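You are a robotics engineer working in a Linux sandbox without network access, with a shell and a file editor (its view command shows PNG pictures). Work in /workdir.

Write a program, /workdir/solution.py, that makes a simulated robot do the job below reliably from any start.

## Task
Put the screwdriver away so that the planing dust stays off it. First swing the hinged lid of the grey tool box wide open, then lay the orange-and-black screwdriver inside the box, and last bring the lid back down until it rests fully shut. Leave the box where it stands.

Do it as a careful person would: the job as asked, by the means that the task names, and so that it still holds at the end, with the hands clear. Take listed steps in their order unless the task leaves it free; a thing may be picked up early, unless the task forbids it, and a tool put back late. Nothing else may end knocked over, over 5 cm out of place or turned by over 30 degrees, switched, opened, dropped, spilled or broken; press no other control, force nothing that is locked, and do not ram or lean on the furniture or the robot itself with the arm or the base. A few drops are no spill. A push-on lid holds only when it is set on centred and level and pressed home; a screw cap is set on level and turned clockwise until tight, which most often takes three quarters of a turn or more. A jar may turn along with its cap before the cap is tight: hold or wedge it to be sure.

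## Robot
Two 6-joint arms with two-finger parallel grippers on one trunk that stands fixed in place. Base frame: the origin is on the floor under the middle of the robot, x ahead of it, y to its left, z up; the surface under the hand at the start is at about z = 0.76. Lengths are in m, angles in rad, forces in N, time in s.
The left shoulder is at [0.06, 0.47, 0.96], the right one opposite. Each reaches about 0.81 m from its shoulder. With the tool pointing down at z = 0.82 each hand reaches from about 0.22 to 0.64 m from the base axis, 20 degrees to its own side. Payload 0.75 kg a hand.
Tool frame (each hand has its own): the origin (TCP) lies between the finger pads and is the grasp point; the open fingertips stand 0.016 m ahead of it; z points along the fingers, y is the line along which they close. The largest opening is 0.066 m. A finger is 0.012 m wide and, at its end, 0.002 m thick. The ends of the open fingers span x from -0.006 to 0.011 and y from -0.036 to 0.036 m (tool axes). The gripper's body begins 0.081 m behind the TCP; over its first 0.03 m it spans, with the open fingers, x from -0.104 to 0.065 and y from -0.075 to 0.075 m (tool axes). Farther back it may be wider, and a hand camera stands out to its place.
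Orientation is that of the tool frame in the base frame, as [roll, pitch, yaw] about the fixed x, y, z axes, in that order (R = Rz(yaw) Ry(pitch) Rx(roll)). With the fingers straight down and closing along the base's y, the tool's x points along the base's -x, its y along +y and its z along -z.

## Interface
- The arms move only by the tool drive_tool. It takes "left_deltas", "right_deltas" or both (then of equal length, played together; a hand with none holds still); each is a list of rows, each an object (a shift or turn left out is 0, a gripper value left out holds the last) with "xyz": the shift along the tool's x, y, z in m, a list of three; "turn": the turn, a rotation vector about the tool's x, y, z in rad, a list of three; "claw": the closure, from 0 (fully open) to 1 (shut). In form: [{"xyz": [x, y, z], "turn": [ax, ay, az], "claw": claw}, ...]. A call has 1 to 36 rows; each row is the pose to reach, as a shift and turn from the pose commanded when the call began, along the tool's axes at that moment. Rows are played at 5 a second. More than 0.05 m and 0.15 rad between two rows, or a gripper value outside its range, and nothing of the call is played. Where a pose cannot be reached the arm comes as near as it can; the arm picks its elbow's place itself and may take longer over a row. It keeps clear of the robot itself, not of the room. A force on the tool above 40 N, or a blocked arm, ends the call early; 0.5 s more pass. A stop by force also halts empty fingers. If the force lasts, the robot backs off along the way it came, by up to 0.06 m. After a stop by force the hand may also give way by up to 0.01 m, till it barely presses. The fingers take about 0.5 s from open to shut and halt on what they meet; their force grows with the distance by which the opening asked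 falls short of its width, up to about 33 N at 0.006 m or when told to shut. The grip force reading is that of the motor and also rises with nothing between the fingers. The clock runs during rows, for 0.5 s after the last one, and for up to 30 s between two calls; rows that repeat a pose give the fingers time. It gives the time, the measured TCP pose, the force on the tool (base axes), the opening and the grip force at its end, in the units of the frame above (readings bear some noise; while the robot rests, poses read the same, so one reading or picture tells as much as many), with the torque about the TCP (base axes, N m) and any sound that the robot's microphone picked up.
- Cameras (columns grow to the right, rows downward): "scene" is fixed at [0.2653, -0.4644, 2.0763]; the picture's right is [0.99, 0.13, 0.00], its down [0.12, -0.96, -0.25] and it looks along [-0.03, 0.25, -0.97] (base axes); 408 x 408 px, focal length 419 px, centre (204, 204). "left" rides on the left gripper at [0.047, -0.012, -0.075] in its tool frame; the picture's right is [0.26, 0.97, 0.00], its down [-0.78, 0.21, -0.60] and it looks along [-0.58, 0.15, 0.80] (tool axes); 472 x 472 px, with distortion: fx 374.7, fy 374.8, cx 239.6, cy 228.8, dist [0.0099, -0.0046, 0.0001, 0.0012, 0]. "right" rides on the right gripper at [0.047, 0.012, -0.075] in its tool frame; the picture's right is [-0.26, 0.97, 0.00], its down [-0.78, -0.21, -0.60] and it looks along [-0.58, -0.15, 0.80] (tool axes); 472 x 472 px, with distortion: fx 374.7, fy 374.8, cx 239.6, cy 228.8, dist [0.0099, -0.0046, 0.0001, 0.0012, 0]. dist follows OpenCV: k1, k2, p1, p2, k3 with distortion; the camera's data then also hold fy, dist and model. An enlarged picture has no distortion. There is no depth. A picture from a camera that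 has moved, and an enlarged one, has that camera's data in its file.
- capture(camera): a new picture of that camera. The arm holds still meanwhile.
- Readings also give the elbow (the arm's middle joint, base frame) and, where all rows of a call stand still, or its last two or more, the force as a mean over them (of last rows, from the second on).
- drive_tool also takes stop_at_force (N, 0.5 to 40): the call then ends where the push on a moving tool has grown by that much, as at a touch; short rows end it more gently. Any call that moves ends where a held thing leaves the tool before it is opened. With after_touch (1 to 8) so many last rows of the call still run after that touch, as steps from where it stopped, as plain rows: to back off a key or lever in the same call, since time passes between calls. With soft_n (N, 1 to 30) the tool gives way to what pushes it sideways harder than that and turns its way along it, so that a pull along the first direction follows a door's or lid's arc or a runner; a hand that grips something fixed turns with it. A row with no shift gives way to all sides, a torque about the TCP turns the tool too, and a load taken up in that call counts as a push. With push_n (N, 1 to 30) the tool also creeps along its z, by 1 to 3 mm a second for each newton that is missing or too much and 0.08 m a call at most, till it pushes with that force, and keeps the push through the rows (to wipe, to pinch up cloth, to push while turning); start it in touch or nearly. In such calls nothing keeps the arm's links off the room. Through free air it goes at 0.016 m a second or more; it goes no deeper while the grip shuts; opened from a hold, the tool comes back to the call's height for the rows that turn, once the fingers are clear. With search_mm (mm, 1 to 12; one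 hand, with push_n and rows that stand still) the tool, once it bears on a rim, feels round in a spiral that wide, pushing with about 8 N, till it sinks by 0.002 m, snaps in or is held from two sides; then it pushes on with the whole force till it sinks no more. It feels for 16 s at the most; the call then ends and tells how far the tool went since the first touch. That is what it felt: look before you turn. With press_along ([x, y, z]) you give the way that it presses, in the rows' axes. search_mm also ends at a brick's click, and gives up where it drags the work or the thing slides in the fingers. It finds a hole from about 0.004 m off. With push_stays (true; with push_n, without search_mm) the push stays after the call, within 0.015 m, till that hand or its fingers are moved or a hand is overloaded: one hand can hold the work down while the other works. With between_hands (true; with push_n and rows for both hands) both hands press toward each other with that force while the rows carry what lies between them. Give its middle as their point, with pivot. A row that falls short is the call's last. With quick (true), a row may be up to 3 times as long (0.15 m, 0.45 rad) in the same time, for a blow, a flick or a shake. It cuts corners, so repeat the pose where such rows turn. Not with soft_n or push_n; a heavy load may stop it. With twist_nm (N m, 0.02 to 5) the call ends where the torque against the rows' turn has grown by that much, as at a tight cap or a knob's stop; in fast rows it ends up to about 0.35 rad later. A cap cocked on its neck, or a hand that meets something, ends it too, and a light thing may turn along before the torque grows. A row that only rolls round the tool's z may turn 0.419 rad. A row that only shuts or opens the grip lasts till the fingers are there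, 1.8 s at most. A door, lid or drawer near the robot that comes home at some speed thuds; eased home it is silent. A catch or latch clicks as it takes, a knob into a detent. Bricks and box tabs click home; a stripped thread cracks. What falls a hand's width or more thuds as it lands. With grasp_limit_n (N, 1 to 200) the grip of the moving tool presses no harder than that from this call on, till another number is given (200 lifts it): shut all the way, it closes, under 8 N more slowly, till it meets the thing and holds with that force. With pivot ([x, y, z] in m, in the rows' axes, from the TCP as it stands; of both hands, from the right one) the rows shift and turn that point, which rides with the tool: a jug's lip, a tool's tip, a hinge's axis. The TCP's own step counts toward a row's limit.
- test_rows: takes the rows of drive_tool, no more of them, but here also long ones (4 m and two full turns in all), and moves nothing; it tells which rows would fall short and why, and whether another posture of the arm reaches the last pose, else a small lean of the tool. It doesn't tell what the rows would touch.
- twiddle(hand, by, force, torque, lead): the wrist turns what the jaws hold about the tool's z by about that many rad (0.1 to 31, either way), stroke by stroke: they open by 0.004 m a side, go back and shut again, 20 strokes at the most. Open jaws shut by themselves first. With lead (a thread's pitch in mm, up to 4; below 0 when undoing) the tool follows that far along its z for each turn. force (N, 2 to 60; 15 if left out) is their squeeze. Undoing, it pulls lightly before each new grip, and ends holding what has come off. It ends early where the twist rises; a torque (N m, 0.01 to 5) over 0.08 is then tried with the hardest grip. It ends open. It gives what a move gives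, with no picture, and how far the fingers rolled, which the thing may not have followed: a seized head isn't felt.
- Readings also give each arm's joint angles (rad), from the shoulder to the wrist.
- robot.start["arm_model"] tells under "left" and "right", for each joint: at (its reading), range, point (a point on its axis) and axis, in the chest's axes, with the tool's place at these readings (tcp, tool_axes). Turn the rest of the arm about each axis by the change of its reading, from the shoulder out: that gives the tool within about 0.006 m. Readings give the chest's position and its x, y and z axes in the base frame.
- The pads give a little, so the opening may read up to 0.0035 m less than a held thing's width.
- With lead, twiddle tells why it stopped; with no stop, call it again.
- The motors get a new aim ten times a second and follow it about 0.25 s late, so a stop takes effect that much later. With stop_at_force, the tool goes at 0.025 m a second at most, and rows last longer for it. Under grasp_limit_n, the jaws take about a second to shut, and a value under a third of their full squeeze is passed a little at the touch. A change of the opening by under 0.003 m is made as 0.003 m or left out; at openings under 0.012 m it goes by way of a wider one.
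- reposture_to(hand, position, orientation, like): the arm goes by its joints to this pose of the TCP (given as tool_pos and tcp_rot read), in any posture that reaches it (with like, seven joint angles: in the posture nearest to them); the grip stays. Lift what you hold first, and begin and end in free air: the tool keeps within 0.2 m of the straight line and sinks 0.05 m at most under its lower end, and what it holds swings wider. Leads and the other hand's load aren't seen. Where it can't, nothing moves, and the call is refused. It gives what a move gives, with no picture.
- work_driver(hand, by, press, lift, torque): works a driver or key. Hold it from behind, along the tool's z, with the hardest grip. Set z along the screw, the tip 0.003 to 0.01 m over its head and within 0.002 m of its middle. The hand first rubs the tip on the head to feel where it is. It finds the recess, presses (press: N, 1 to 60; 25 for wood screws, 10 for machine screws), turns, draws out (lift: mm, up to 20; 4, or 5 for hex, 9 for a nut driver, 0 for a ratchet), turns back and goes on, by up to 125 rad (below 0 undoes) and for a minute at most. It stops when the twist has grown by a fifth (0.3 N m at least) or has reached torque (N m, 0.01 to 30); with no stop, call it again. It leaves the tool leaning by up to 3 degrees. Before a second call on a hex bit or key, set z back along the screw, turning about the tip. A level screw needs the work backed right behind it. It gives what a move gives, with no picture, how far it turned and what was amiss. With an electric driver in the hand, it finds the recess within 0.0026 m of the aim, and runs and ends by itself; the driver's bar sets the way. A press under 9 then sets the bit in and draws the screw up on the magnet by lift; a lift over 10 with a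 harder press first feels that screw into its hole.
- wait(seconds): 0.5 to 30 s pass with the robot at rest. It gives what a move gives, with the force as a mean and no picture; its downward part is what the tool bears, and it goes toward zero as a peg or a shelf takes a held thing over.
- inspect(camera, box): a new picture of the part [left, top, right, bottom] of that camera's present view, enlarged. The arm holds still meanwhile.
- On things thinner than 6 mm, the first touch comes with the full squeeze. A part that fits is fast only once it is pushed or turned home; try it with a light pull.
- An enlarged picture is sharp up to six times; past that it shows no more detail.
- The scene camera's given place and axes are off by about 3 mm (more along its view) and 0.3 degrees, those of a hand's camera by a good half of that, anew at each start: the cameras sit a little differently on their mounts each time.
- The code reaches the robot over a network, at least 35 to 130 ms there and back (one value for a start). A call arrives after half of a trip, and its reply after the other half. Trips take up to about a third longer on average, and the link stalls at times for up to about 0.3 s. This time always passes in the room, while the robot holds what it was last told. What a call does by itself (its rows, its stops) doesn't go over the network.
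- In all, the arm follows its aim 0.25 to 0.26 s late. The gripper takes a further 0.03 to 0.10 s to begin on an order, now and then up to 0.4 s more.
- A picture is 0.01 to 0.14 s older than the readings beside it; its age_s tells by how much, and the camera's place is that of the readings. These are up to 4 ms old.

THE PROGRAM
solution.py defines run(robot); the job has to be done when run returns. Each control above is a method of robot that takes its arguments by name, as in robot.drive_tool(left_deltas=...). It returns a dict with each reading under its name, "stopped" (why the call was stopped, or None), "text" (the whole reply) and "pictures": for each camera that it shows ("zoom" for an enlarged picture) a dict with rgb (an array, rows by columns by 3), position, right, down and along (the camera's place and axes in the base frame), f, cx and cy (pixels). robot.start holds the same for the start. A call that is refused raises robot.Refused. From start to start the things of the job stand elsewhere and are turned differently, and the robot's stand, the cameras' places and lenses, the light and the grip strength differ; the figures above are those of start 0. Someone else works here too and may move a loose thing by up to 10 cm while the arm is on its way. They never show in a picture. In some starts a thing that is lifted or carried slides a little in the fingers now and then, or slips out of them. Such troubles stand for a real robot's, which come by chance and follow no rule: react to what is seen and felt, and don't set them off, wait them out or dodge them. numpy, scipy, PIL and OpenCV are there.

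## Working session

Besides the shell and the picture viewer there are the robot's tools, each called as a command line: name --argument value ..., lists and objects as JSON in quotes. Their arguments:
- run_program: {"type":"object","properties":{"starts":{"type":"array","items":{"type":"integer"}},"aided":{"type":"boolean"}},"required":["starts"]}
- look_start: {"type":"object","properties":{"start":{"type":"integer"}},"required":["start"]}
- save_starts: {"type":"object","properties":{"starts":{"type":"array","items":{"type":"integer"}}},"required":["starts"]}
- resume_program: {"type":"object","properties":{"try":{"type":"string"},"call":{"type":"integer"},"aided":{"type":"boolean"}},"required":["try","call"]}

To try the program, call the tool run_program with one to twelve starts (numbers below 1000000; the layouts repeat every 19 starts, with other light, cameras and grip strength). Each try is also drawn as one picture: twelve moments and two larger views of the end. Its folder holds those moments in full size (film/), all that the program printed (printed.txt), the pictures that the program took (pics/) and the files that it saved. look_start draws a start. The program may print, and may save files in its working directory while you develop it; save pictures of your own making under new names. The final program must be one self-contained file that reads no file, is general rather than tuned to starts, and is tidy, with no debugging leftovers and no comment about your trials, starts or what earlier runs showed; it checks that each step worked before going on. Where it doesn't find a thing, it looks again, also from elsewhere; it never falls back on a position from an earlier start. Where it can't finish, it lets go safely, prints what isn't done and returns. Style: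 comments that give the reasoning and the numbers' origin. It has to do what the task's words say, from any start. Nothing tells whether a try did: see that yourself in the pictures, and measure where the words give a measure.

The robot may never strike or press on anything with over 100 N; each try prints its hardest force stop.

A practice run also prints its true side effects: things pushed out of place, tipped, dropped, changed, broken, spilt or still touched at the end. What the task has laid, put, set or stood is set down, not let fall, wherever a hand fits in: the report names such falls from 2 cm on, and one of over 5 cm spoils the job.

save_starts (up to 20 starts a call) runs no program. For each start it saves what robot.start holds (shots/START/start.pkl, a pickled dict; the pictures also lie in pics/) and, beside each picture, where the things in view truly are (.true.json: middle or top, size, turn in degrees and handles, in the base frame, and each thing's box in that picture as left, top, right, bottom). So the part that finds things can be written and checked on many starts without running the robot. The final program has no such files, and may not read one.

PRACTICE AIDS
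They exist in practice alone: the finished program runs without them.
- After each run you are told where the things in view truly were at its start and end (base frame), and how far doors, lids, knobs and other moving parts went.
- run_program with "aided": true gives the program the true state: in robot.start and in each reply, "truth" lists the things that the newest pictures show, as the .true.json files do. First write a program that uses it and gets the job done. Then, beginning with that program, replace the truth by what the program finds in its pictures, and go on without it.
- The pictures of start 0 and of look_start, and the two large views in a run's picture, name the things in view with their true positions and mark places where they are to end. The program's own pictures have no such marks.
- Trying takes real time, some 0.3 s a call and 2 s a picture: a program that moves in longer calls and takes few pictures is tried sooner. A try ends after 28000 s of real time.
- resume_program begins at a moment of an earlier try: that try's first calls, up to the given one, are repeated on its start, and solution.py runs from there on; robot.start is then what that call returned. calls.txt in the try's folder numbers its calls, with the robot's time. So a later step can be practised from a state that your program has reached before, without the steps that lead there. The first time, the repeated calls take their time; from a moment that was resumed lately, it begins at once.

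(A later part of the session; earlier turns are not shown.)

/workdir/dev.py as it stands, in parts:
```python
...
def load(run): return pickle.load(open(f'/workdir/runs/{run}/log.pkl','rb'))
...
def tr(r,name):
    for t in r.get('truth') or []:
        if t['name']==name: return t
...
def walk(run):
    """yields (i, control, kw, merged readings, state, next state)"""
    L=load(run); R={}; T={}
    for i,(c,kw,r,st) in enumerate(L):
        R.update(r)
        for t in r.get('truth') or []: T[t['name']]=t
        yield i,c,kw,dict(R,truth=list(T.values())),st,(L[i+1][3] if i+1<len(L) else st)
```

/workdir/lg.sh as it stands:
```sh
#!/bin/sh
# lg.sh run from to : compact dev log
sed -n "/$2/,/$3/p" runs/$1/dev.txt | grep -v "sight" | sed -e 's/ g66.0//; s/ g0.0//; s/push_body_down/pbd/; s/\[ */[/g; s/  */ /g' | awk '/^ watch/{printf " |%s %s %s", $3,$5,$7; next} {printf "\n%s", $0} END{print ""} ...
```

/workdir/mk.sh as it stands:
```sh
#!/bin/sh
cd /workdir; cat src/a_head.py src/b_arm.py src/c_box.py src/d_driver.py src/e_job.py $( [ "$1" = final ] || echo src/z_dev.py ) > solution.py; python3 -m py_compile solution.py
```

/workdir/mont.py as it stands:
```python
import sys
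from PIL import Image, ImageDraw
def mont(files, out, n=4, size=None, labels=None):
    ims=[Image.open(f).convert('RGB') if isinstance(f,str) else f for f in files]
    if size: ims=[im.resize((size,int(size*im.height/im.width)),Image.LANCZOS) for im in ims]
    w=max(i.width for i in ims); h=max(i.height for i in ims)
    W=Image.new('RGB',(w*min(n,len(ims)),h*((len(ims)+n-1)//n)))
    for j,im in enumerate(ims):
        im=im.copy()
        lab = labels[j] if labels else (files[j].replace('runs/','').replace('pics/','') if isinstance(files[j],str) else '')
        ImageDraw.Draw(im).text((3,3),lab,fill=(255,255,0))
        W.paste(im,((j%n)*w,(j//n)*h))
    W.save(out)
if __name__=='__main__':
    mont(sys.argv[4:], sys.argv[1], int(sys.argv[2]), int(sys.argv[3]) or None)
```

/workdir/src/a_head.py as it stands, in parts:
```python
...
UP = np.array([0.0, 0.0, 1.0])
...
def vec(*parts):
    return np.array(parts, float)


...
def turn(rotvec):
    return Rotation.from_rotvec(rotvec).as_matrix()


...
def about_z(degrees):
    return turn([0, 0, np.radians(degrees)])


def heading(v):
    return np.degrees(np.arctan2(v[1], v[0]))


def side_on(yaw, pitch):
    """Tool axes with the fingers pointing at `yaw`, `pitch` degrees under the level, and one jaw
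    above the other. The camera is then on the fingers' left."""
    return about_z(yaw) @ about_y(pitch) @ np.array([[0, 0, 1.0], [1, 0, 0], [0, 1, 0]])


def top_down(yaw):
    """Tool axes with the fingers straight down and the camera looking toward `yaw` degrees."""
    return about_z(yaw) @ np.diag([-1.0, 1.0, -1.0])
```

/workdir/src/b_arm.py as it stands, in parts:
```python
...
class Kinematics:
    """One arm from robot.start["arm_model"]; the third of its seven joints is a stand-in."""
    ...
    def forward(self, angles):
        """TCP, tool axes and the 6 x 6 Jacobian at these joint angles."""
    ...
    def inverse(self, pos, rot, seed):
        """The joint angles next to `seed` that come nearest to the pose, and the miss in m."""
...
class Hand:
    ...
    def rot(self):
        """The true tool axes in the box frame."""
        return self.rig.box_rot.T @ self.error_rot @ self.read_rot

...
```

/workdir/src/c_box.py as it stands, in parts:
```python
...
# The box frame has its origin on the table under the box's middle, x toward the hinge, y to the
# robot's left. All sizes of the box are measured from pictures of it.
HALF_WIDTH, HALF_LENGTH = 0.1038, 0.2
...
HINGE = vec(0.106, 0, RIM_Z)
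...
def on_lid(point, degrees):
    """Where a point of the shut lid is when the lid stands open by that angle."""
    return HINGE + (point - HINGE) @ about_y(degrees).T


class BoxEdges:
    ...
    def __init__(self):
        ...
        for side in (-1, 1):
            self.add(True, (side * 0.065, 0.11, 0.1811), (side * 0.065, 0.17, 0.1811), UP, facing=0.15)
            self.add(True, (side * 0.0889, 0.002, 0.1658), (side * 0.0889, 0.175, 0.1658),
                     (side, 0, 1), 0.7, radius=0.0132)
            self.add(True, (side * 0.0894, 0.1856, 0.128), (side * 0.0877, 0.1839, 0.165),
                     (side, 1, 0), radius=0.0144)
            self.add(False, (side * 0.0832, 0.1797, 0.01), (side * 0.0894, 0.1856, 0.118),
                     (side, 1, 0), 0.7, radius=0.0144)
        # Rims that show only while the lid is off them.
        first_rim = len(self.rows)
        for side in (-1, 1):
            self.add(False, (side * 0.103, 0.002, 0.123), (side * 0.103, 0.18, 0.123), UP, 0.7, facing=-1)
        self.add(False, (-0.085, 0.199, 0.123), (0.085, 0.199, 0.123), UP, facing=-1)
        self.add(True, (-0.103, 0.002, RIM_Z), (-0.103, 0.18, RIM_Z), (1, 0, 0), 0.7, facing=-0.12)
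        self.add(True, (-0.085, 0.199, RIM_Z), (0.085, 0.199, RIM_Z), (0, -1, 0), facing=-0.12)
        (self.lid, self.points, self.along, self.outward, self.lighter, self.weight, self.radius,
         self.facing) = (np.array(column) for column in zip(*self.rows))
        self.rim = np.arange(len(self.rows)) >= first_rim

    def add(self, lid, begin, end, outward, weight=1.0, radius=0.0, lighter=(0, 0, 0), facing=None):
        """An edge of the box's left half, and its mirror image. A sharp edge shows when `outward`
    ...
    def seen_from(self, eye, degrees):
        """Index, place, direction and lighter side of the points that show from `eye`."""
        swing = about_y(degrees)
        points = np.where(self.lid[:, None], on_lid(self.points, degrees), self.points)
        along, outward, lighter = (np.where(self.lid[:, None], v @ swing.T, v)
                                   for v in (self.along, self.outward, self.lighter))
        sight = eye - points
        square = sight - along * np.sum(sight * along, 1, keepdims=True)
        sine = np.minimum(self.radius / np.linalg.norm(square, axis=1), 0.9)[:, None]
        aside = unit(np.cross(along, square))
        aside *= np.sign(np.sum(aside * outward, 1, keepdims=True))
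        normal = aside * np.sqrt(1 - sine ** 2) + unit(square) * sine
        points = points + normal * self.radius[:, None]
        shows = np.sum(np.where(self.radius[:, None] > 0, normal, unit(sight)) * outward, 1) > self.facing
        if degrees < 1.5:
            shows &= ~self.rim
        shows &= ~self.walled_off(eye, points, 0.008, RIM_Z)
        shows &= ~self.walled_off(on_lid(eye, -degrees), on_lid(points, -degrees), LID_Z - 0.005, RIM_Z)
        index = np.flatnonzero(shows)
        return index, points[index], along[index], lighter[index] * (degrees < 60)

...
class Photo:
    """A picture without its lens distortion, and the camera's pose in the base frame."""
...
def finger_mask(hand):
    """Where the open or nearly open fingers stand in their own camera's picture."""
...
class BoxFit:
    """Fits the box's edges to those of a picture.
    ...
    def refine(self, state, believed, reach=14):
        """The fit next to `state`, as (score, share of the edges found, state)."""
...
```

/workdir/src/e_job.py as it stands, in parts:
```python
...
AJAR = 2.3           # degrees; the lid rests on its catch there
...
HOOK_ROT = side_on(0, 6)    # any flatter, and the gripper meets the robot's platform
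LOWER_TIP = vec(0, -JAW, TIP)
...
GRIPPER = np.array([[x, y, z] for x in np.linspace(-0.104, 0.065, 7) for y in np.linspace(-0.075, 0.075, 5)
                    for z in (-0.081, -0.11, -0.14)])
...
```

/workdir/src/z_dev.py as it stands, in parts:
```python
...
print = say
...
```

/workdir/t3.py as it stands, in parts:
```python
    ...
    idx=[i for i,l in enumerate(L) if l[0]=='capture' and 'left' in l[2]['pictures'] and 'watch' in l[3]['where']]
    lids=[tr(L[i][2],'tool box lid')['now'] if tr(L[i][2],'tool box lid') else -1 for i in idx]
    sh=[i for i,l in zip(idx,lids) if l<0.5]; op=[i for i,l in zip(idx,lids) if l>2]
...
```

View /workdir/view/a.png

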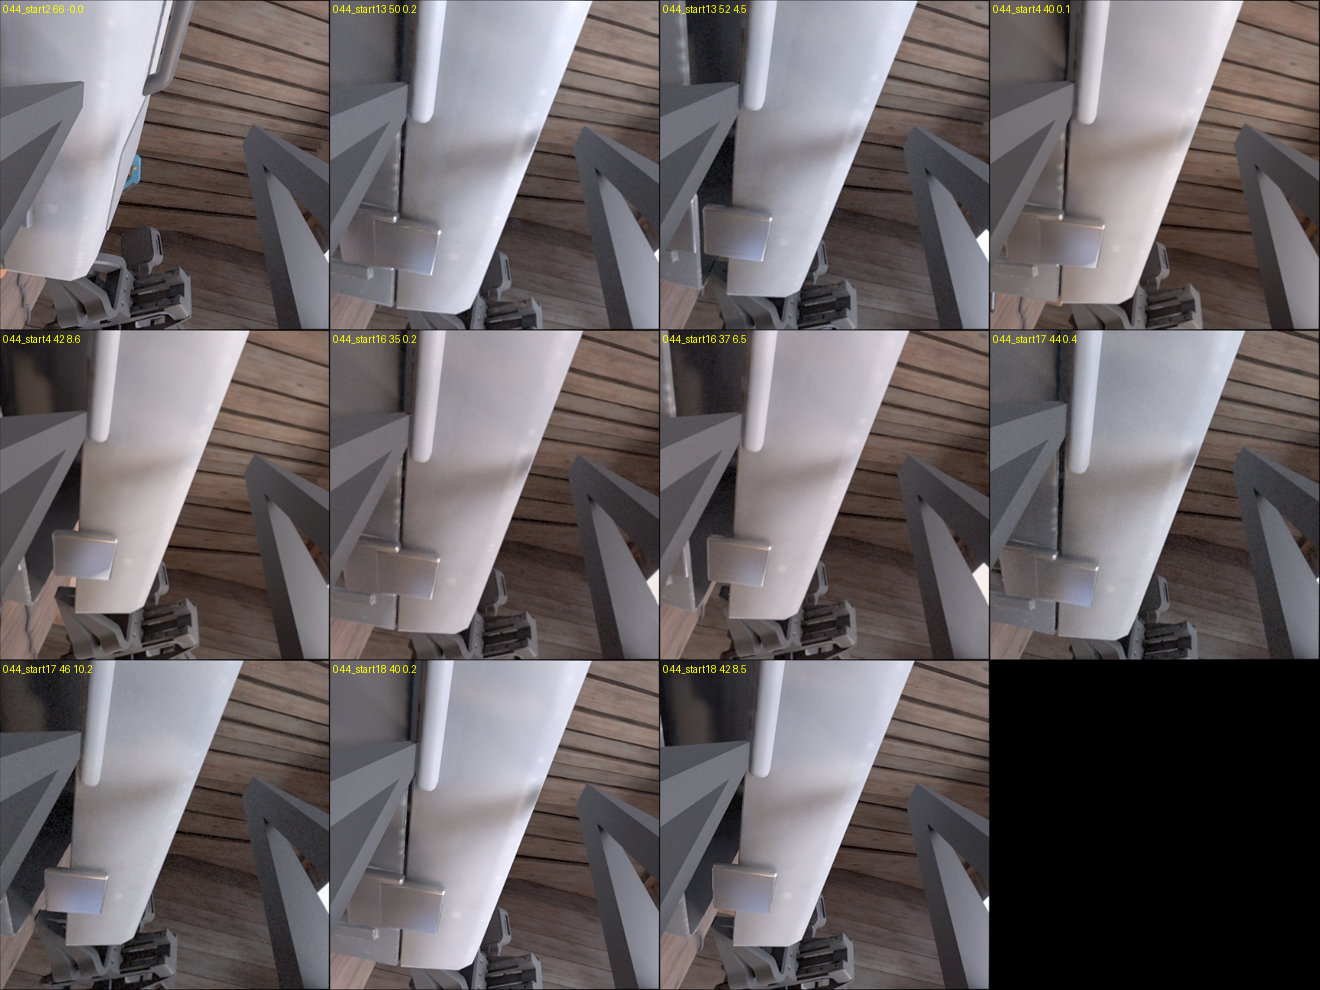

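```bash
cd /workdir; python3 - <<'EOF'
s=open('src/c_box.py').read()
s=s.replace('''        # Rims that show only while the lid is off them.
        first_rim = len(self.rows)
''','''        # The lower side of the dark seam, 1.5 mm wide, that shows only while the lid is shut.
        first_seam = len(self.rows)
        for near, far in ((0.04, 0.08), (0.145, 0.18)):
            self.add(False, (-wide, near, 0.1225), (-wide, far, 0.1225), front, 2, lighter=-UP)
        # Rims that show only while the lid is off them.
        first_rim = len(self.rows)
''').replace('''        self.rim = np.arange(len(self.rows)) >= first_rim
''','''        self.rim = np.arange(len(self.rows)) >= first_rim
        self.seam = (np.arange(len(self.rows)) >= first_seam) & ~self.rim
''').replace('''        if degrees < 1.5:
            shows &= ~self.rim
''','''        shows &= ~(self.rim if degrees < 1.5 else self.seam)
''')
open('src/c_box.py','w').write(s)
EOF
cat > t4.py <<'EOF'
from dev import *
from multiprocessing import Pool
class H: pass
def job(run):
    out=[]
    for i,c,kw,R,st,nx in walk(run):
        if c!='capture' or kw['camera']!='left' or 'watch' not in st['where']: continue
        bp,br=st['box']; ep,er=st['left'][:2]
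        rp=np.array(R['left_tool_pos']); rr=Rotation.from_euler('xyz',R['left_tcp_rot']).as_matrix()
        pos=br.T@(rp+ep-bp); rot=br.T@er@rr
        h=H(); h.side='left'; h.gap=R['left_finger_gap']
        brot=er.T@br
        fit=BoxFit(Photo(R['pictures']['left']),rp-brot@pos,brot,pos,np.repeat([0.0045,0.03],3),finger_mask(h))
        tip=pos+rot@LOWER_TIP; seat=vec(-0.1038,-0.02,0.125)
        risen=np.degrees(np.arcsin((tip[2]-seat[2])/(HINGE[0]-seat[0])))
        res=[]
        for lid in (0,max(risen,AJAR)):
            spin=np.radians([0,lid-risen,0]); g=np.r_[on_lid(seat,lid)-turn(spin)@rot@LOWER_TIP-pos,spin,lid]
            res.append(fit.refine(g,g))
        out.append('%d/%d:%.0f(%.0f)'%(res[0][0],res[1][0],res[1][2][6],tr(R,'tool box lid')['now']))
    return run+' '+' '.join(out)
with Pool(2) as p:
    for s in p.map(job,[g[5:] for g in sorted(glob.glob('runs/044_*'))]): print(s)
EOF
python3 t4.py
```

```text
044_start1 121/95:2(0) 119/88:3(0) 119/84:5(0) 81/74:5(0) 80/60:5(0) 78/62:5(0) 38/50:7(8) 40/51:8(8) 43/49:13(11) 47/54:17(15)
044_start13 117/88:3(0) 122/93:3(0) 119/91:3(0) 119/91:3(0) 117/87:4(0) 115/87:4(0) 112/88:4(0) 115/85:4(0) 112/85:4(0) 111/86:4(0) 112/87:4(0) 53/82:5(4) 57/80:6(5) 48/55:10(9) 48/59:14(12) 46/54:17(14)
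044_start15 104/76:2(0) 104/77:3(0) 102/78:3(0) 108/75:4(0) 116/83:4(0) 112/80:4(0) 105/88:3(0) 119/85:3(0) 70/83:6(6) 71/81:6(6) 68/78:10(10) 66/78:14(13) 68/83:16(16)
044_start16 112/87:3(0) 113/86:4(0) 112/82:5(0) 114/80:5(0) 116/80:5(0) 40/57:7(6) 35/57:8(7) 39/54:12(10) 38/56:16(14)
044_start17 114/89:2(0) 116/89:3(0) 118/89:4(0) 116/86:4(0) 119/85:4(0) 116/85:4(0) 117/85:3(0) 107/84:4(0) 42/54:11(10) 41/52:12(11) 2/5:16(2) 4/7:15(2)
044_start18 113/85:3(0) 110/79:6(0) 111/73:6(0) 111/74:6(0) 119/82:5(0) 118/77:5(0) 29/50:8(8) 35/54:10(9) 34/58:14(12) 33/63:18(16)
044_start2 119/94:3(0) 116/88:3(0) 115/87:4(0) 116/90:4(0) 117/87:4(0) 104/76:5(0) 101/75:5(0) 100/78:5(0) 99/71:6(0) 78/55:7(0) 79/55:7(0) 68/56:7(0) 2/4:11(-0) 6/5:11(-0)
044_start4 111/85:3(0) 113/80:4(0) 109/77:7(0) 112/77:8(0) 110/75:8(0) 111/77:8(0) 110/76:7(0) 27/49:9(9) 37/57:10(9) 40/57:15(13) 39/58:18(16)
```

```bash
cd /workdir; cat > t4.py <<'EOF'
from dev import *
from multiprocessing import Pool
class H: pass
def job(run):
    out=[]
    for i,c,kw,R,st,nx in walk(run):
        if c!='capture' or kw['camera']!='left' or 'watch' not in st['where']: continue
        bp,br=st['box']; ep,er=st['left'][:2]
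        rp=np.array(R['left_tool_pos']); rr=Rotation.from_euler('xyz',R['left_tcp_rot']).as_matrix()
        pos=br.T@(rp+ep-bp); rot=br.T@er@rr
        h=H(); h.side='left'; h.gap=R['left_finger_gap']
        brot=er.T@br
        fit=BoxFit(Photo(R['pictures']['left']),rp-brot@pos,brot,pos,np.repeat([0.0045,0.03],3),finger_mask(h))
        tip=pos+rot@LOWER_TIP; seat=vec(-0.1038,-0.02,0.125)
        risen=np.degrees(np.arcsin((tip[2]-seat[2])/(HINGE[0]-seat[0])))
        res=[]
        for lid in (0,max(risen,AJAR)):
            spin=np.radians([0,lid-risen,0]); g=np.r_[on_lid(seat,lid)-turn(spin)@rot@LOWER_TIP-pos,spin,lid]
            res.append(fit.refine(g,g))
        s=max(res,key=lambda r:r[0])[2]
        t=on_lid(pos+s[:3]+turn(s[3:6])@rot@LOWER_TIP,-s[6])*1000
        b=tr(R,'tool box')['centre']
        out.append('  %d tip %.1f %.1f %.1f lid %.0f box %d %d'%(i,*t,s[6],b[0]*1000,b[1]*1000))
    return run+'\n'+'\n'.join(out)
with Pool(2) as p:
    for s in p.map(job,['044_start2','044_start13','044_start17','044_start18']): print(s)
EOF
python3 t4.py; ./lg.sh 044_start17 " step l" XXXX 200 | tail -14
```

```text
044_start2
  28 tip -105.6 -19.7 125.1 lid -0 box 369 58
  30 tip -105.7 -19.4 124.5 lid -0 box 369 58
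  35 tip -106.4 -26.4 125.1 lid -0 box 369 64
  37 tip -107.1 -27.0 124.9 lid 0 box 370 66
  41 tip -107.1 -26.8 125.1 lid -0 box 370 66
  46 tip -106.1 -28.0 124.9 lid -0 box 369 68
  48 tip -106.1 -29.1 125.0 lid -0 box 369 69
  52 tip -106.1 -29.3 124.9 lid -0 box 368 68
  54 tip -106.4 -29.1 124.9 lid -0 box 367 67
  59 tip -107.3 -22.7 125.4 lid -0 box 367 71
  61 tip -108.2 -22.9 125.3 lid 0 box 368 73
  63 tip -106.8 -19.3 124.8 lid 0 box 368 75
  65 tip -102.0 -17.2 124.9 lid 11 box 377 78
  66 tip -101.4 -17.5 125.5 lid -0 box 377 78
044_start13
  27 tip -103.3 -20.0 123.1 lid -0 box 377 24
  29 tip -103.3 -18.1 123.0 lid -0 box 378 24
  31 tip -103.0 -19.2 123.2 lid -0 box 379 24
  33 tip -103.1 -18.6 123.2 lid -0 box 380 24
  35 tip -103.3 -19.1 125.4 lid -0 box 381 24
  40 tip -103.3 -24.7 125.2 lid -0 box 382 29
  42 tip -103.2 -26.1 125.3 lid -0 box 383 30
  44 tip -103.1 -27.0 125.1 lid -0 box 383 31
  46 tip -102.7 -27.5 124.9 lid -0 box 384 33
  48 tip -103.4 -26.0 125.1 lid 0 box 384 34
  50 tip -102.9 -28.0 125.4 lid 0 box 385 36
  52 tip -104.1 -30.4 125.4 lid 5 box 386 34
  56 tip -104.9 -27.8 125.4 lid 6 box 385 30
  58 tip -105.4 -15.5 124.4 lid 10 box 385 30
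  60 tip -105.6 -16.4 124.5 lid 14 box 385 30
  62 tip -104.4 -16.5 124.6 lid 17 box 385 30
044_start17
  27 tip -106.1 -14.2 126.2 lid -0 box 430 -12
  29 tip -106.7 -15.1 125.3 lid -0 box 430 -12
  31 tip -106.6 -14.9 126.2 lid -0 box 431 -13
  33 tip -106.6 -14.3 126.2 lid -0 box 431 -13
  38 tip -107.1 -15.2 126.1 lid -0 box 432 -11
  40 tip -106.6 -16.3 125.9 lid -0 box 432 -10
  42 tip -106.7 -17.9 126.0 lid 0 box 433 -9
  44 tip -105.3 -20.4 126.0 lid 0 box 434 -7
  46 tip -111.1 -15.3 125.2 lid 11 box 437 -9
  50 tip -111.3 -15.4 125.2 lid 12 box 437 -9
  52 tip -105.1 -17.1 125.4 lid 16 box 437 -9
  53 tip -104.1 -19.5 125.5 lid 15 box 437 -9
044_start18
  27 tip -106.9 -18.5 122.8 lid -0 box 379 25
  29 tip -107.1 -18.6 123.4 lid -0 box 377 24
  34 tip -107.1 -22.9 123.4 lid 0 box 377 28
  36 tip -107.2 -23.1 123.4 lid 0 box 378 30
  38 tip -106.7 -24.0 123.4 lid 0 box 378 32
  40 tip -106.8 -24.6 123.5 lid 0 box 379 34
  42 tip -110.1 -8.8 122.4 lid 8 box 385 32
  46 tip -111.3 -20.2 122.3 lid 10 box 385 32
  48 tip -109.6 -18.8 122.3 lid 14 box 385 32
  50 tip -108.6 -18.6 121.7 lid 18 box 385 32
34 pbd r [-71 -229 166] p42 lag [5 3 4] F [-13 -5 2] | box [0.431, -0.013] -92 t4 lid 0.1
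35 pbd r [-68 -214 156] p42 lag [5 4 4] F [-12 -7 2] | box [0.431, -0.013] -92 t4 lid 0.1
36 pbd r [-65 -213 155] p42 lag [2 8 5] F [-13 -13 3] | box [0.432, -0.013] -92 t5 lid 0.1
37 pbd l [-110 -12 175] p6 lag [-3 -4 58] F [2 -10 -23] r [-65 -212 153] p42 lag [2 8 5] F [-12 -12 3] | box [0.432, -0.011] -92 t5 lid 0.1 |4.3 0.0 0.0
39 pbd l [-109 -12 176] p6 lag [-3 -4 58] F [2 -4 -22] r [-64 -210 150] p42 lag [1 7 4] F [-8 -11 6] | box [0.432, -0.01] -92 t5 lid 0.1 |4.4 0.0 0.0
41 pbd l [-108 -10 176] p6 lag [-4 -6 58] F [2 -1 -22] r [-63 -209 150] p42 lag [0 7 2] F [-6 -12 8] | box [0.433, -0.009] -92 t5 lid 0.1 |4.3 0.0 0.0
43 pbd l [-108 -9 175] p7 lag [-5 -7 58] F [1 0 -22] r [-63 -208 149] p42 lag [0 7 -1] F [-9 -13 10] | box [0.434, -0.007] -92 t4 lid 0.3 |4.2 0.0 0.0
45 pbd l [-112 -16 198] p5 lag [-1 -1 36] F [0 -4 -11] r [-65 -203 144] p42 lag [2 2 1] F [-3 -2 5] | box [0.437, -0.009] -91 t0 lid 10.2 |10.3 11.7 2.5
47 pbd r [-64 -215 144] p42 lag [1 1 6] F [0 3 -1] | box [0.437, -0.009] -91 t0 lid 10.4
48 pbd r [-63 -250 148] p42 lag [0 0 11] F [14 5 -7] | box [0.437, -0.009] -91 t0 lid 10.7
49 pbd r [-69 -256 175] p42 lag [-1 0 11] F [13 5 -4] g65.7 | box [0.437, -0.009] -91 t0 lid 10.8 |10.9 12.7 3.5
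51 step l [-104 -14 217] p12 lag [2 1 29] F [-1 0 -7] | box [0.437, -0.009] -91 t0 lid 2.3
FAIL the left camera lost the tool box
calls 53 box moved [12. 3. 1.] 1.0 lid 2.3
```

```bash
cd /workdir; cat > t5.py <<'EOF'
from dev import *
def kin(run,side):
    s=load(run)[0][2]; return Kinematics(s['arm_model'][side],np.array(s['chest position']))
G=np.r_[GRIPPER,[[0,0,.016],[0,.036,.016],[0,-.036,.016],[0,0,-.2]]]
def clr(pts,lid):
    return min(np.linalg.norm(np.maximum(np.abs(part - [0, 0, h]) - [HALF_WIDTH, HALF_LENGTH, half], 0),axis=1).min() for part,h,half in ((pts,.062,.062),(on_lid(pts,-lid),.16,.04)))
if __name__=='__main__':
  for run in sorted(g[5:] for g in glob.glob('runs/044_*')):
    prev=None; print(run)
    for i,c,kw,R,st,nx in walk(run):
        if c=='reposture_to' and st['box'][0] is not None:
            side=kw['hand']; K=kin(run,side); q0=np.array(prev[side+'_joint angles'])[K.JOINTS]; q1=np.array(R[side+'_joint angles'])[K.JOINTS]
            bp,br=st['box']; lid=tr(prev,'tool box lid')['now']; cs=[];zs=[]
            for s in np.linspace(0,1,21):
                p,r,_=K.forward(q0+(q1-q0)*s); cs.append(clr((p+G@r.T-bp)@br,lid)); zs.append(br.T@(p-bp))
            print('  ',i,side,q0.round(2),q1.round(2),'min clr %.3f'%min(cs),zs[np.argmin(cs)],'dt %.1f'%(R['time_s']-prev['time_s']))
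        prev=R
EOF
python3 t5.py; python3 -c "
import pickle; L=pickle.load(open('/workdir/layouts.pkl','rb')); print(type(L)); print(L[0] if not isinstance(L,dict) else list(L.items())[0])" | cut -c1-900
```

```text
044_start1
   2 right [1.04 0.32 0.64 0.   2.19 1.04] [ 0.31 -0.19  1.92  0.83  1.4   0.  ] min clr 0.136 [-0.068 -0.292  0.324] dt 5.8
   5 left [ 0.   -0.29  1.42 -0.    2.02 -0.  ] [ 1.79  0.61  1.28 -1.33  1.92  0.36] min clr 0.071 [-0.114  0.011  0.31 ] dt 5.3
   68 left [ 1.88  0.13  1.88 -1.22  1.93  0.55] [-0.82 -0.61  2.63  1.04  2.04 -0.63] min clr 0.000 [-0.052  0.29   0.275] dt 3.8
044_start13
   2 right [1.04 0.25 0.76 0.   2.15 1.04] [ 0.23 -0.32  2.02  0.83  1.34  0.07] min clr 0.138 [-0.068 -0.291  0.328] dt 6.6
   5 left [ 0.   -0.29  1.42 -0.    2.02  0.  ] [ 1.73  0.49  1.48 -1.4   1.68  0.4 ] min clr 0.073 [-0.124  0.032  0.311] dt 6.3
   73 left [ 1.77  0.01  2.03 -1.32  1.65  0.59] [-0.37 -0.22  2.33  1.18  1.78 -0.62] min clr 0.000 [-0.132  0.302  0.226] dt 3.6
044_start15
   2 right [ 0.   -0.34  1.58  0.    1.9   0.  ] [ 0.7  -0.18  1.88  0.77  1.04  0.34] min clr 0.144 [-0.069 -0.294  0.334] dt 5.9
   5 left [ 0.85 -0.02  1.12  0.    2.06  0.85] [ 1.91  0.21  1.92 -1.24  1.87  0.63] min clr 0.080 [-0.136  0.009  0.312] dt 5.8
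   69 left [ 2.12 -0.32  2.34 -1.06  1.98  0.64] [-1.02 -0.18  2.3   0.77  2.17 -0.91] min clr 0.000 [-0.129  0.264  0.27 ] dt 4.3
044_start16
   2 right [1.04 0.26 0.74 0.   2.15 1.04] [ 0.23 -0.35  2.05  0.83  1.34  0.07] min clr 0.138 [-0.068 -0.292  0.327] dt 6.1
   5 left [-0.   -0.29  1.42  0.    2.02 -0.  ] [ 1.75  0.5   1.46 -1.39  1.71  0.4 ] min clr 0.073 [-0.123  0.031  0.311] dt 7.0
   56 left [ 1.81  0.02  2.02 -1.34  1.64  0.54] [-0.39 -0.24  2.36  1.17  1.79 -0.62] min clr 0.000 [-0.121  0.299  0.225] dt 3.6
044_start17
   2 right [0.86 0.05 1.03 0.   2.07 0.85] [ 0.08 -0.22  1.93  0.83  1.43 -0.03] min clr 0.137 [-0.071 -0.286  0.33 ] dt 5.3
   5 left [-0.   -0.29  1.41  0.    2.03 -0.  ] [ 1.64  0.56  1.37 -1.44  1.58  0.34] min clr 0.073 [-0.125  0.045  0.31 ] dt 6.9
044_start18
   2 right [1.04 0.28 0.71 0.   2.17 1.04] [ 0.25 -0.36  2.06  0.83  1.32  0.09] min clr 0.137 [-0.068 -0.291  0.327] dt 6.8
   5 left [ 0.   -0.29  1.41 -0.    2.02  0.  ] [ 1.76  0.48  1.48 -1.39  1.7   0.4 ] min clr 0.074 [-0.123  0.031  0.311] dt 6.6
   61 left [ 1.72 -0.02  2.02 -1.27  1.64  0.44] [-0.39 -0.25  2.36  1.17  1.8  -0.62] min clr 0.000 [-0.121  0.309  0.228] dt 3.7
044_start2
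   2 right [1.04 0.26 0.74 0.   2.15 1.04] [ 0.3  -0.24  1.96  0.83  1.33  0.06] min clr 0.136 [-0.067 -0.291  0.325] dt 6.0
   5 left [ 0.   -0.29  1.42 -0.    2.02  0.  ] [ 1.76  0.5   1.45 -1.36  1.79  0.41] min clr 0.073 [-0.121  0.022  0.311] dt 6.4
044_start4
   2 right [-0.   -0.34  1.58  0.    1.9   0.  ] [ 0.58 -0.13  1.83  0.81  1.15  0.23] min clr 0.144 [-0.069 -0.294  0.334] dt 5.2
   5 left [0.85 0.05 1.03 0.   2.07 0.85] [ 1.83  0.28  1.82 -1.27  1.84  0.58] min clr 0.079 [-0.136  0.012  0.312] dt 6.6
   61 left [ 1.96 -0.26  2.31 -1.09  1.88  0.58] [-0.95 -0.24  2.34  0.85  2.11 -0.83] min clr 0.000 [-0.126  0.287  0.254] dt 4.1
<class 'list'>
(array([0.335, 0.026, 0.76 ]), array([[ 0.98480775,  0.17364818,  0.        ],
       [-0.17364818,  0.98480775,  0.        ],
       [ 0.        , -0.        ,  1.        ]]), {'name': 'cross screwdriver', 'centre': [0.409, -0.5, 0.775], 'size': [0.204, 0.034, 0.031], 'yaw': -123.0, 'tilt': 0, 'foot_top_z': [0.76, 0.791], 'handles': [[0.44, -0.453, 0.775]]})
```

```bash
cd /workdir; cat > t6.py <<'EOF'
from t5 import *
K={s:kin('044_start2',s) for s in ('left','right')}
def ik(side,pos,rot):
    k=K[side]; shoulder=k.points[1]
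    slew=np.radians(heading(pos-0.2*rot[:,2]-shoulder))*k.axes[0,2]
    fits=[k.inverse(pos,rot,[slew,0.1,1.6,roll,1.4,spin]) for roll in (0,-1.2,1.2) for spin in (0,-2,2)]
    return min(fits,key=lambda fit:100*fit[1]+(fit[0][4]<0)+0.1*abs(fit[0][3]))
def park(side):
    o=1 if side=='left' else -1; yaw=69*o
    return ik(side,K[side].points[1]+about_z(yaw)@vec(.24,0,.2),top_down(yaw))[0]
def path(side,q0,q1,bp,br,lid):
    cs=[]
    for s in np.linspace(0,1,21):
        p,r,_=K[side].forward(q0+(q1-q0)*s); cs.append(clr((p+G@r.T-bp)@br,lid))
    return min(cs)
if __name__=='__main__':
  for n,(bp,br,sd) in enumerate(LAY):
    def q(side,p,r):
        a,m=ik(side,bp+br@p,br@r); 
        if m>.002: print('   miss',n,p,m)
        return a
    P=park('left'); er=side_on(-90,12)@about_z(180)
    f=q('left',vec(-.183,.0,.30),HOOK_ROT); f2=q('left',vec(-.183,.13,.32),HOOK_ROT); e=q('left',vec(-.085,.34,.31),er); f3=q('left',vec(-.183,.13,.42),HOOK_ROT); e3=q('left',vec(-.085,.34,.42),er)
    print(n,bp[:2],'%3.0f'%heading(br[:,0]),'front>park %.3f %.3f'%(path('left',f,P,bp,br,24),path('left',f2,P,bp,br,24)),'park>end %.3f %.3f'%(path('left',P,e,bp,br,24),path('left',P,e,bp,br,105)),'high %.3f'%path('left',f3,e3,bp,br,24), f.round(1))
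EOF
python3 t6.py; grep -h -i "refus\|FAIL\|Trying" runs/035_start7/printed.txt | head
```

```text
0 [0.335 0.026] -10 front>park 0.000 0.005 park>end 0.131 0.198 high 0.034 [ 1.8  0.3  1.9 -1.4  1.6  0.5]
1 [0.333 0.064]   9 front>park 0.000 0.000 park>end 0.131 0.198 high 0.017 [ 1.8  0.5  1.4 -1.3  1.9  0.4]
2 [0.364 0.057]   4 front>park 0.000 0.004 park>end 0.131 0.198 high 0.026 [ 1.7  0.4  1.6 -1.4  1.7  0.5]
3 [0.379 0.034]   2 front>park 0.000 0.005 park>end 0.131 0.198 high 0.034 [ 1.7  0.4  1.6 -1.4  1.7  0.4]
   miss 4 [-0.085  0.34   0.42 ] 0.04679036575654576
4 [0.355 0.154]   6 front>park 0.000 0.006 park>end 0.131 0.198 high 0.017 [ 1.8  0.2  2.  -1.3  1.8  0.6]
5 [0.37  0.016]  -1 front>park 0.000 0.005 park>end 0.131 0.198 high 0.035 [ 1.7  0.4  1.6 -1.4  1.7  0.4]
6 [ 0.403 -0.038]  -1 front>park 0.000 0.009 park>end 0.131 0.198 high 0.045 [ 1.6  0.6  1.3 -1.5  1.6  0.3]
7 [ 0.365 -0.048]  11 front>park 0.005 0.000 park>end 0.131 0.198 high 0.047 [ 1.7  1.2  0.2 -1.5  1.9 -0.2]
8 [ 0.365 -0.022]   3 front>park 0.000 0.006 park>end 0.131 0.198 high 0.042 [ 1.7  0.7  1.2 -1.4  1.7  0.3]
9 [0.392 0.014] -10 front>park 0.000 0.019 park>end 0.131 0.198 high 0.043 [ 1.7  0.3  1.8 -1.5  1.5  0.5]
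10 [0.394 0.015]   3 front>park 0.000 0.002 park>end 0.131 0.198 high 0.038 [ 1.7  0.5  1.4 -1.4  1.7  0.4]
11 [0.391 0.001]   4 front>park 0.000 0.006 park>end 0.131 0.198 high 0.039 [ 1.7  0.6  1.3 -1.4  1.7  0.3]
12 [0.305 0.051]  -1 front>park 0.000 0.000 park>end 0.131 0.198 high 0.020 [ 1.9  0.4  1.7 -1.3  1.8  0.5]
13 [0.373 0.025]   0 front>park 0.000 0.006 park>end 0.131 0.198 high 0.034 [ 1.7  0.4  1.6 -1.4  1.7  0.5]
14 [0.366 0.   ]   9 front>park 0.000 0.004 park>end 0.131 0.198 high 0.046 [ 1.7  0.7  1.1 -1.4  1.8  0.3]
   miss 15 [-0.085  0.34   0.42 ] 0.08926746415709043
15 [0.323 0.171]   4 front>park 0.000 0.000 park>end 0.131 0.198 high 0.016 [ 1.9  0.1  2.  -1.2  1.8  0.7]
16 [0.373 0.025]   0 front>park 0.000 0.006 park>end 0.131 0.198 high 0.034 [ 1.7  0.4  1.6 -1.4  1.7  0.5]
17 [ 0.425 -0.012]  -2 front>park 0.003 0.013 park>end 0.131 0.198 high 0.044 [ 1.6  0.5  1.5 -1.5  1.5  0.4]
18 [0.373 0.025]   0 front>park 0.000 0.006 park>end 0.131 0.198 high 0.034 [ 1.7  0.4  1.6 -1.4  1.7  0.5]
Trying to open the lid: it found no way there; nothing moved.
```

```bash
cd /workdir; cat > t7.py <<'EOF'
from t6 import *
for n,(bp,br,sd) in enumerate(LAY):
    def q(side,p,r):
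        a,m=ik(side,bp+br@p,br@r); 
        if m>.002: print('   miss',n,p,m)
        return a
    P=park('left'); R=side_on(-max(heading(br[:,0]),0),6)
    s=''
    for p in ((-.18,.08,.40),(-.18,.08,.46),(-.20,0,.46)):
        f=q('left',vec(*p),R); s+=' %.3f'%path('left',f,P,bp,br,24)
    s+=' | park>front'
    for p in ((-.195,-.02,.303),(-.195,-.02,.36)):
        f=q('left',vec(*p),R); s+=' %.3f'%path('left',f,P,bp,br,2)
    print(n,bp[:2],'%3.0f'%heading(br[:,0]),s,f.round(1),q('left',vec(-.12,-.02,.157),R).round(1))
EOF
python3 t7.py
```

```text
0 [0.335 0.026] -10  0.067 0.113 0.116 | park>front 0.058 0.105 [ 1.9  0.2  1.7 -1.4  1.6  0.3] [ 1.7  0.6  1.8 -1.6  1.4  0.9]
1 [0.333 0.064]   9  0.064 0.112 0.121 | park>front 0.061 0.107 [ 1.8  0.4  1.4 -1.4  1.8  0.3] [ 1.7  0.7  1.7 -1.4  1.6  0.8]
2 [0.364 0.057]   4  0.064 0.112 0.119 | park>front 0.060 0.107 [ 1.8  0.4  1.5 -1.4  1.7  0.3] [ 1.6  0.7  1.7 -1.5  1.5  0.8]
3 [0.379 0.034]   2  0.067 0.114 0.121 | park>front 0.060 0.107 [ 1.7  0.4  1.4 -1.4  1.7  0.2] [ 1.6  0.7  1.6 -1.5  1.5  0.8]
4 [0.355 0.154]   6  0.059 0.103 0.111 | park>front 0.051 0.099 [ 1.8  0.1  1.8 -1.4  1.8  0.4] [ 1.6  0.5  2.1 -1.5  1.5  1. ]
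5 [0.37  0.016]  -1  0.067 0.115 0.121 | park>front 0.058 0.106 [ 1.7  0.4  1.3 -1.4  1.7  0.2] [ 1.6  0.7  1.6 -1.5  1.5  0.7]
6 [ 0.403 -0.038]  -1  0.073 0.120 0.128 | park>front 0.059 0.108 [ 1.7  0.6  1.  -1.5  1.6  0.1] [ 1.5  0.9  1.3 -1.5  1.5  0.6]
   miss 7 [-0.2   0.    0.46] 0.024476569824526145
7 [ 0.365 -0.048]  11  0.071 0.122 0.120 | park>front 0.062 0.114 [ 1.7  1.1  0.2 -1.5  1.7 -0.3] [ 1.6  1.   1.  -1.5  1.5  0.4]
8 [ 0.365 -0.022]   3  0.068 0.118 0.127 | park>front 0.057 0.107 [ 1.7  0.7  1.  -1.5  1.7  0.1] [ 1.6  0.9  1.3 -1.5  1.5  0.6]
9 [0.392 0.014] -10  0.075 0.120 0.114 | park>front 0.061 0.108 [ 1.7  0.2  1.7 -1.5  1.5  0.3] [ 1.5  0.6  1.8 -1.7  1.4  0.9]
10 [0.394 0.015]   3  0.068 0.116 0.124 | park>front 0.060 0.108 [ 1.7  0.5  1.3 -1.4  1.7  0.2] [ 1.5  0.8  1.5 -1.5  1.5  0.7]
11 [0.391 0.001]   4  0.070 0.117 0.125 | park>front 0.060 0.108 [ 1.7  0.6  1.2 -1.4  1.7  0.2] [ 1.5  0.8  1.4 -1.5  1.5  0.7]
12 [0.305 0.051]  -1  0.062 0.110 0.117 | park>front 0.054 0.102 [ 1.9  0.4  1.4 -1.4  1.8  0.3] [ 1.7  0.7  1.7 -1.4  1.6  0.8]
13 [0.373 0.025]   0  0.067 0.114 0.121 | park>front 0.058 0.106 [ 1.7  0.4  1.4 -1.4  1.7  0.2] [ 1.6  0.7  1.6 -1.5  1.5  0.7]
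14 [0.366 0.   ]   9  0.069 0.118 0.127 | park>front 0.060 0.108 [ 1.7  0.6  1.  -1.5  1.7  0.1] [ 1.6  0.9  1.3 -1.5  1.5  0.6]
15 [0.323 0.171]   4  0.056 0.099 0.108 | park>front 0.048 0.096 [ 1.9  0.1  1.9 -1.3  1.9  0.4] [ 1.7  0.5  2.2 -1.4  1.6  1.1]
16 [0.373 0.025]   0  0.067 0.114 0.121 | park>front 0.058 0.106 [ 1.7  0.4  1.4 -1.4  1.7  0.2] [ 1.6  0.7  1.6 -1.5  1.5  0.7]
17 [ 0.425 -0.012]  -2  0.073 0.120 0.125 | park>front 0.062 0.110 [ 1.6  0.5  1.3 -1.5  1.6  0.2] [ 1.5  0.8  1.4 -1.6  1.4  0.7]
18 [0.373 0.025]   0  0.067 0.114 0.121 | park>front 0.058 0.106 [ 1.7  0.4  1.4 -1.4  1.7  0.2] [ 1.6  0.7  1.6 -1.5  1.5  0.7]
```

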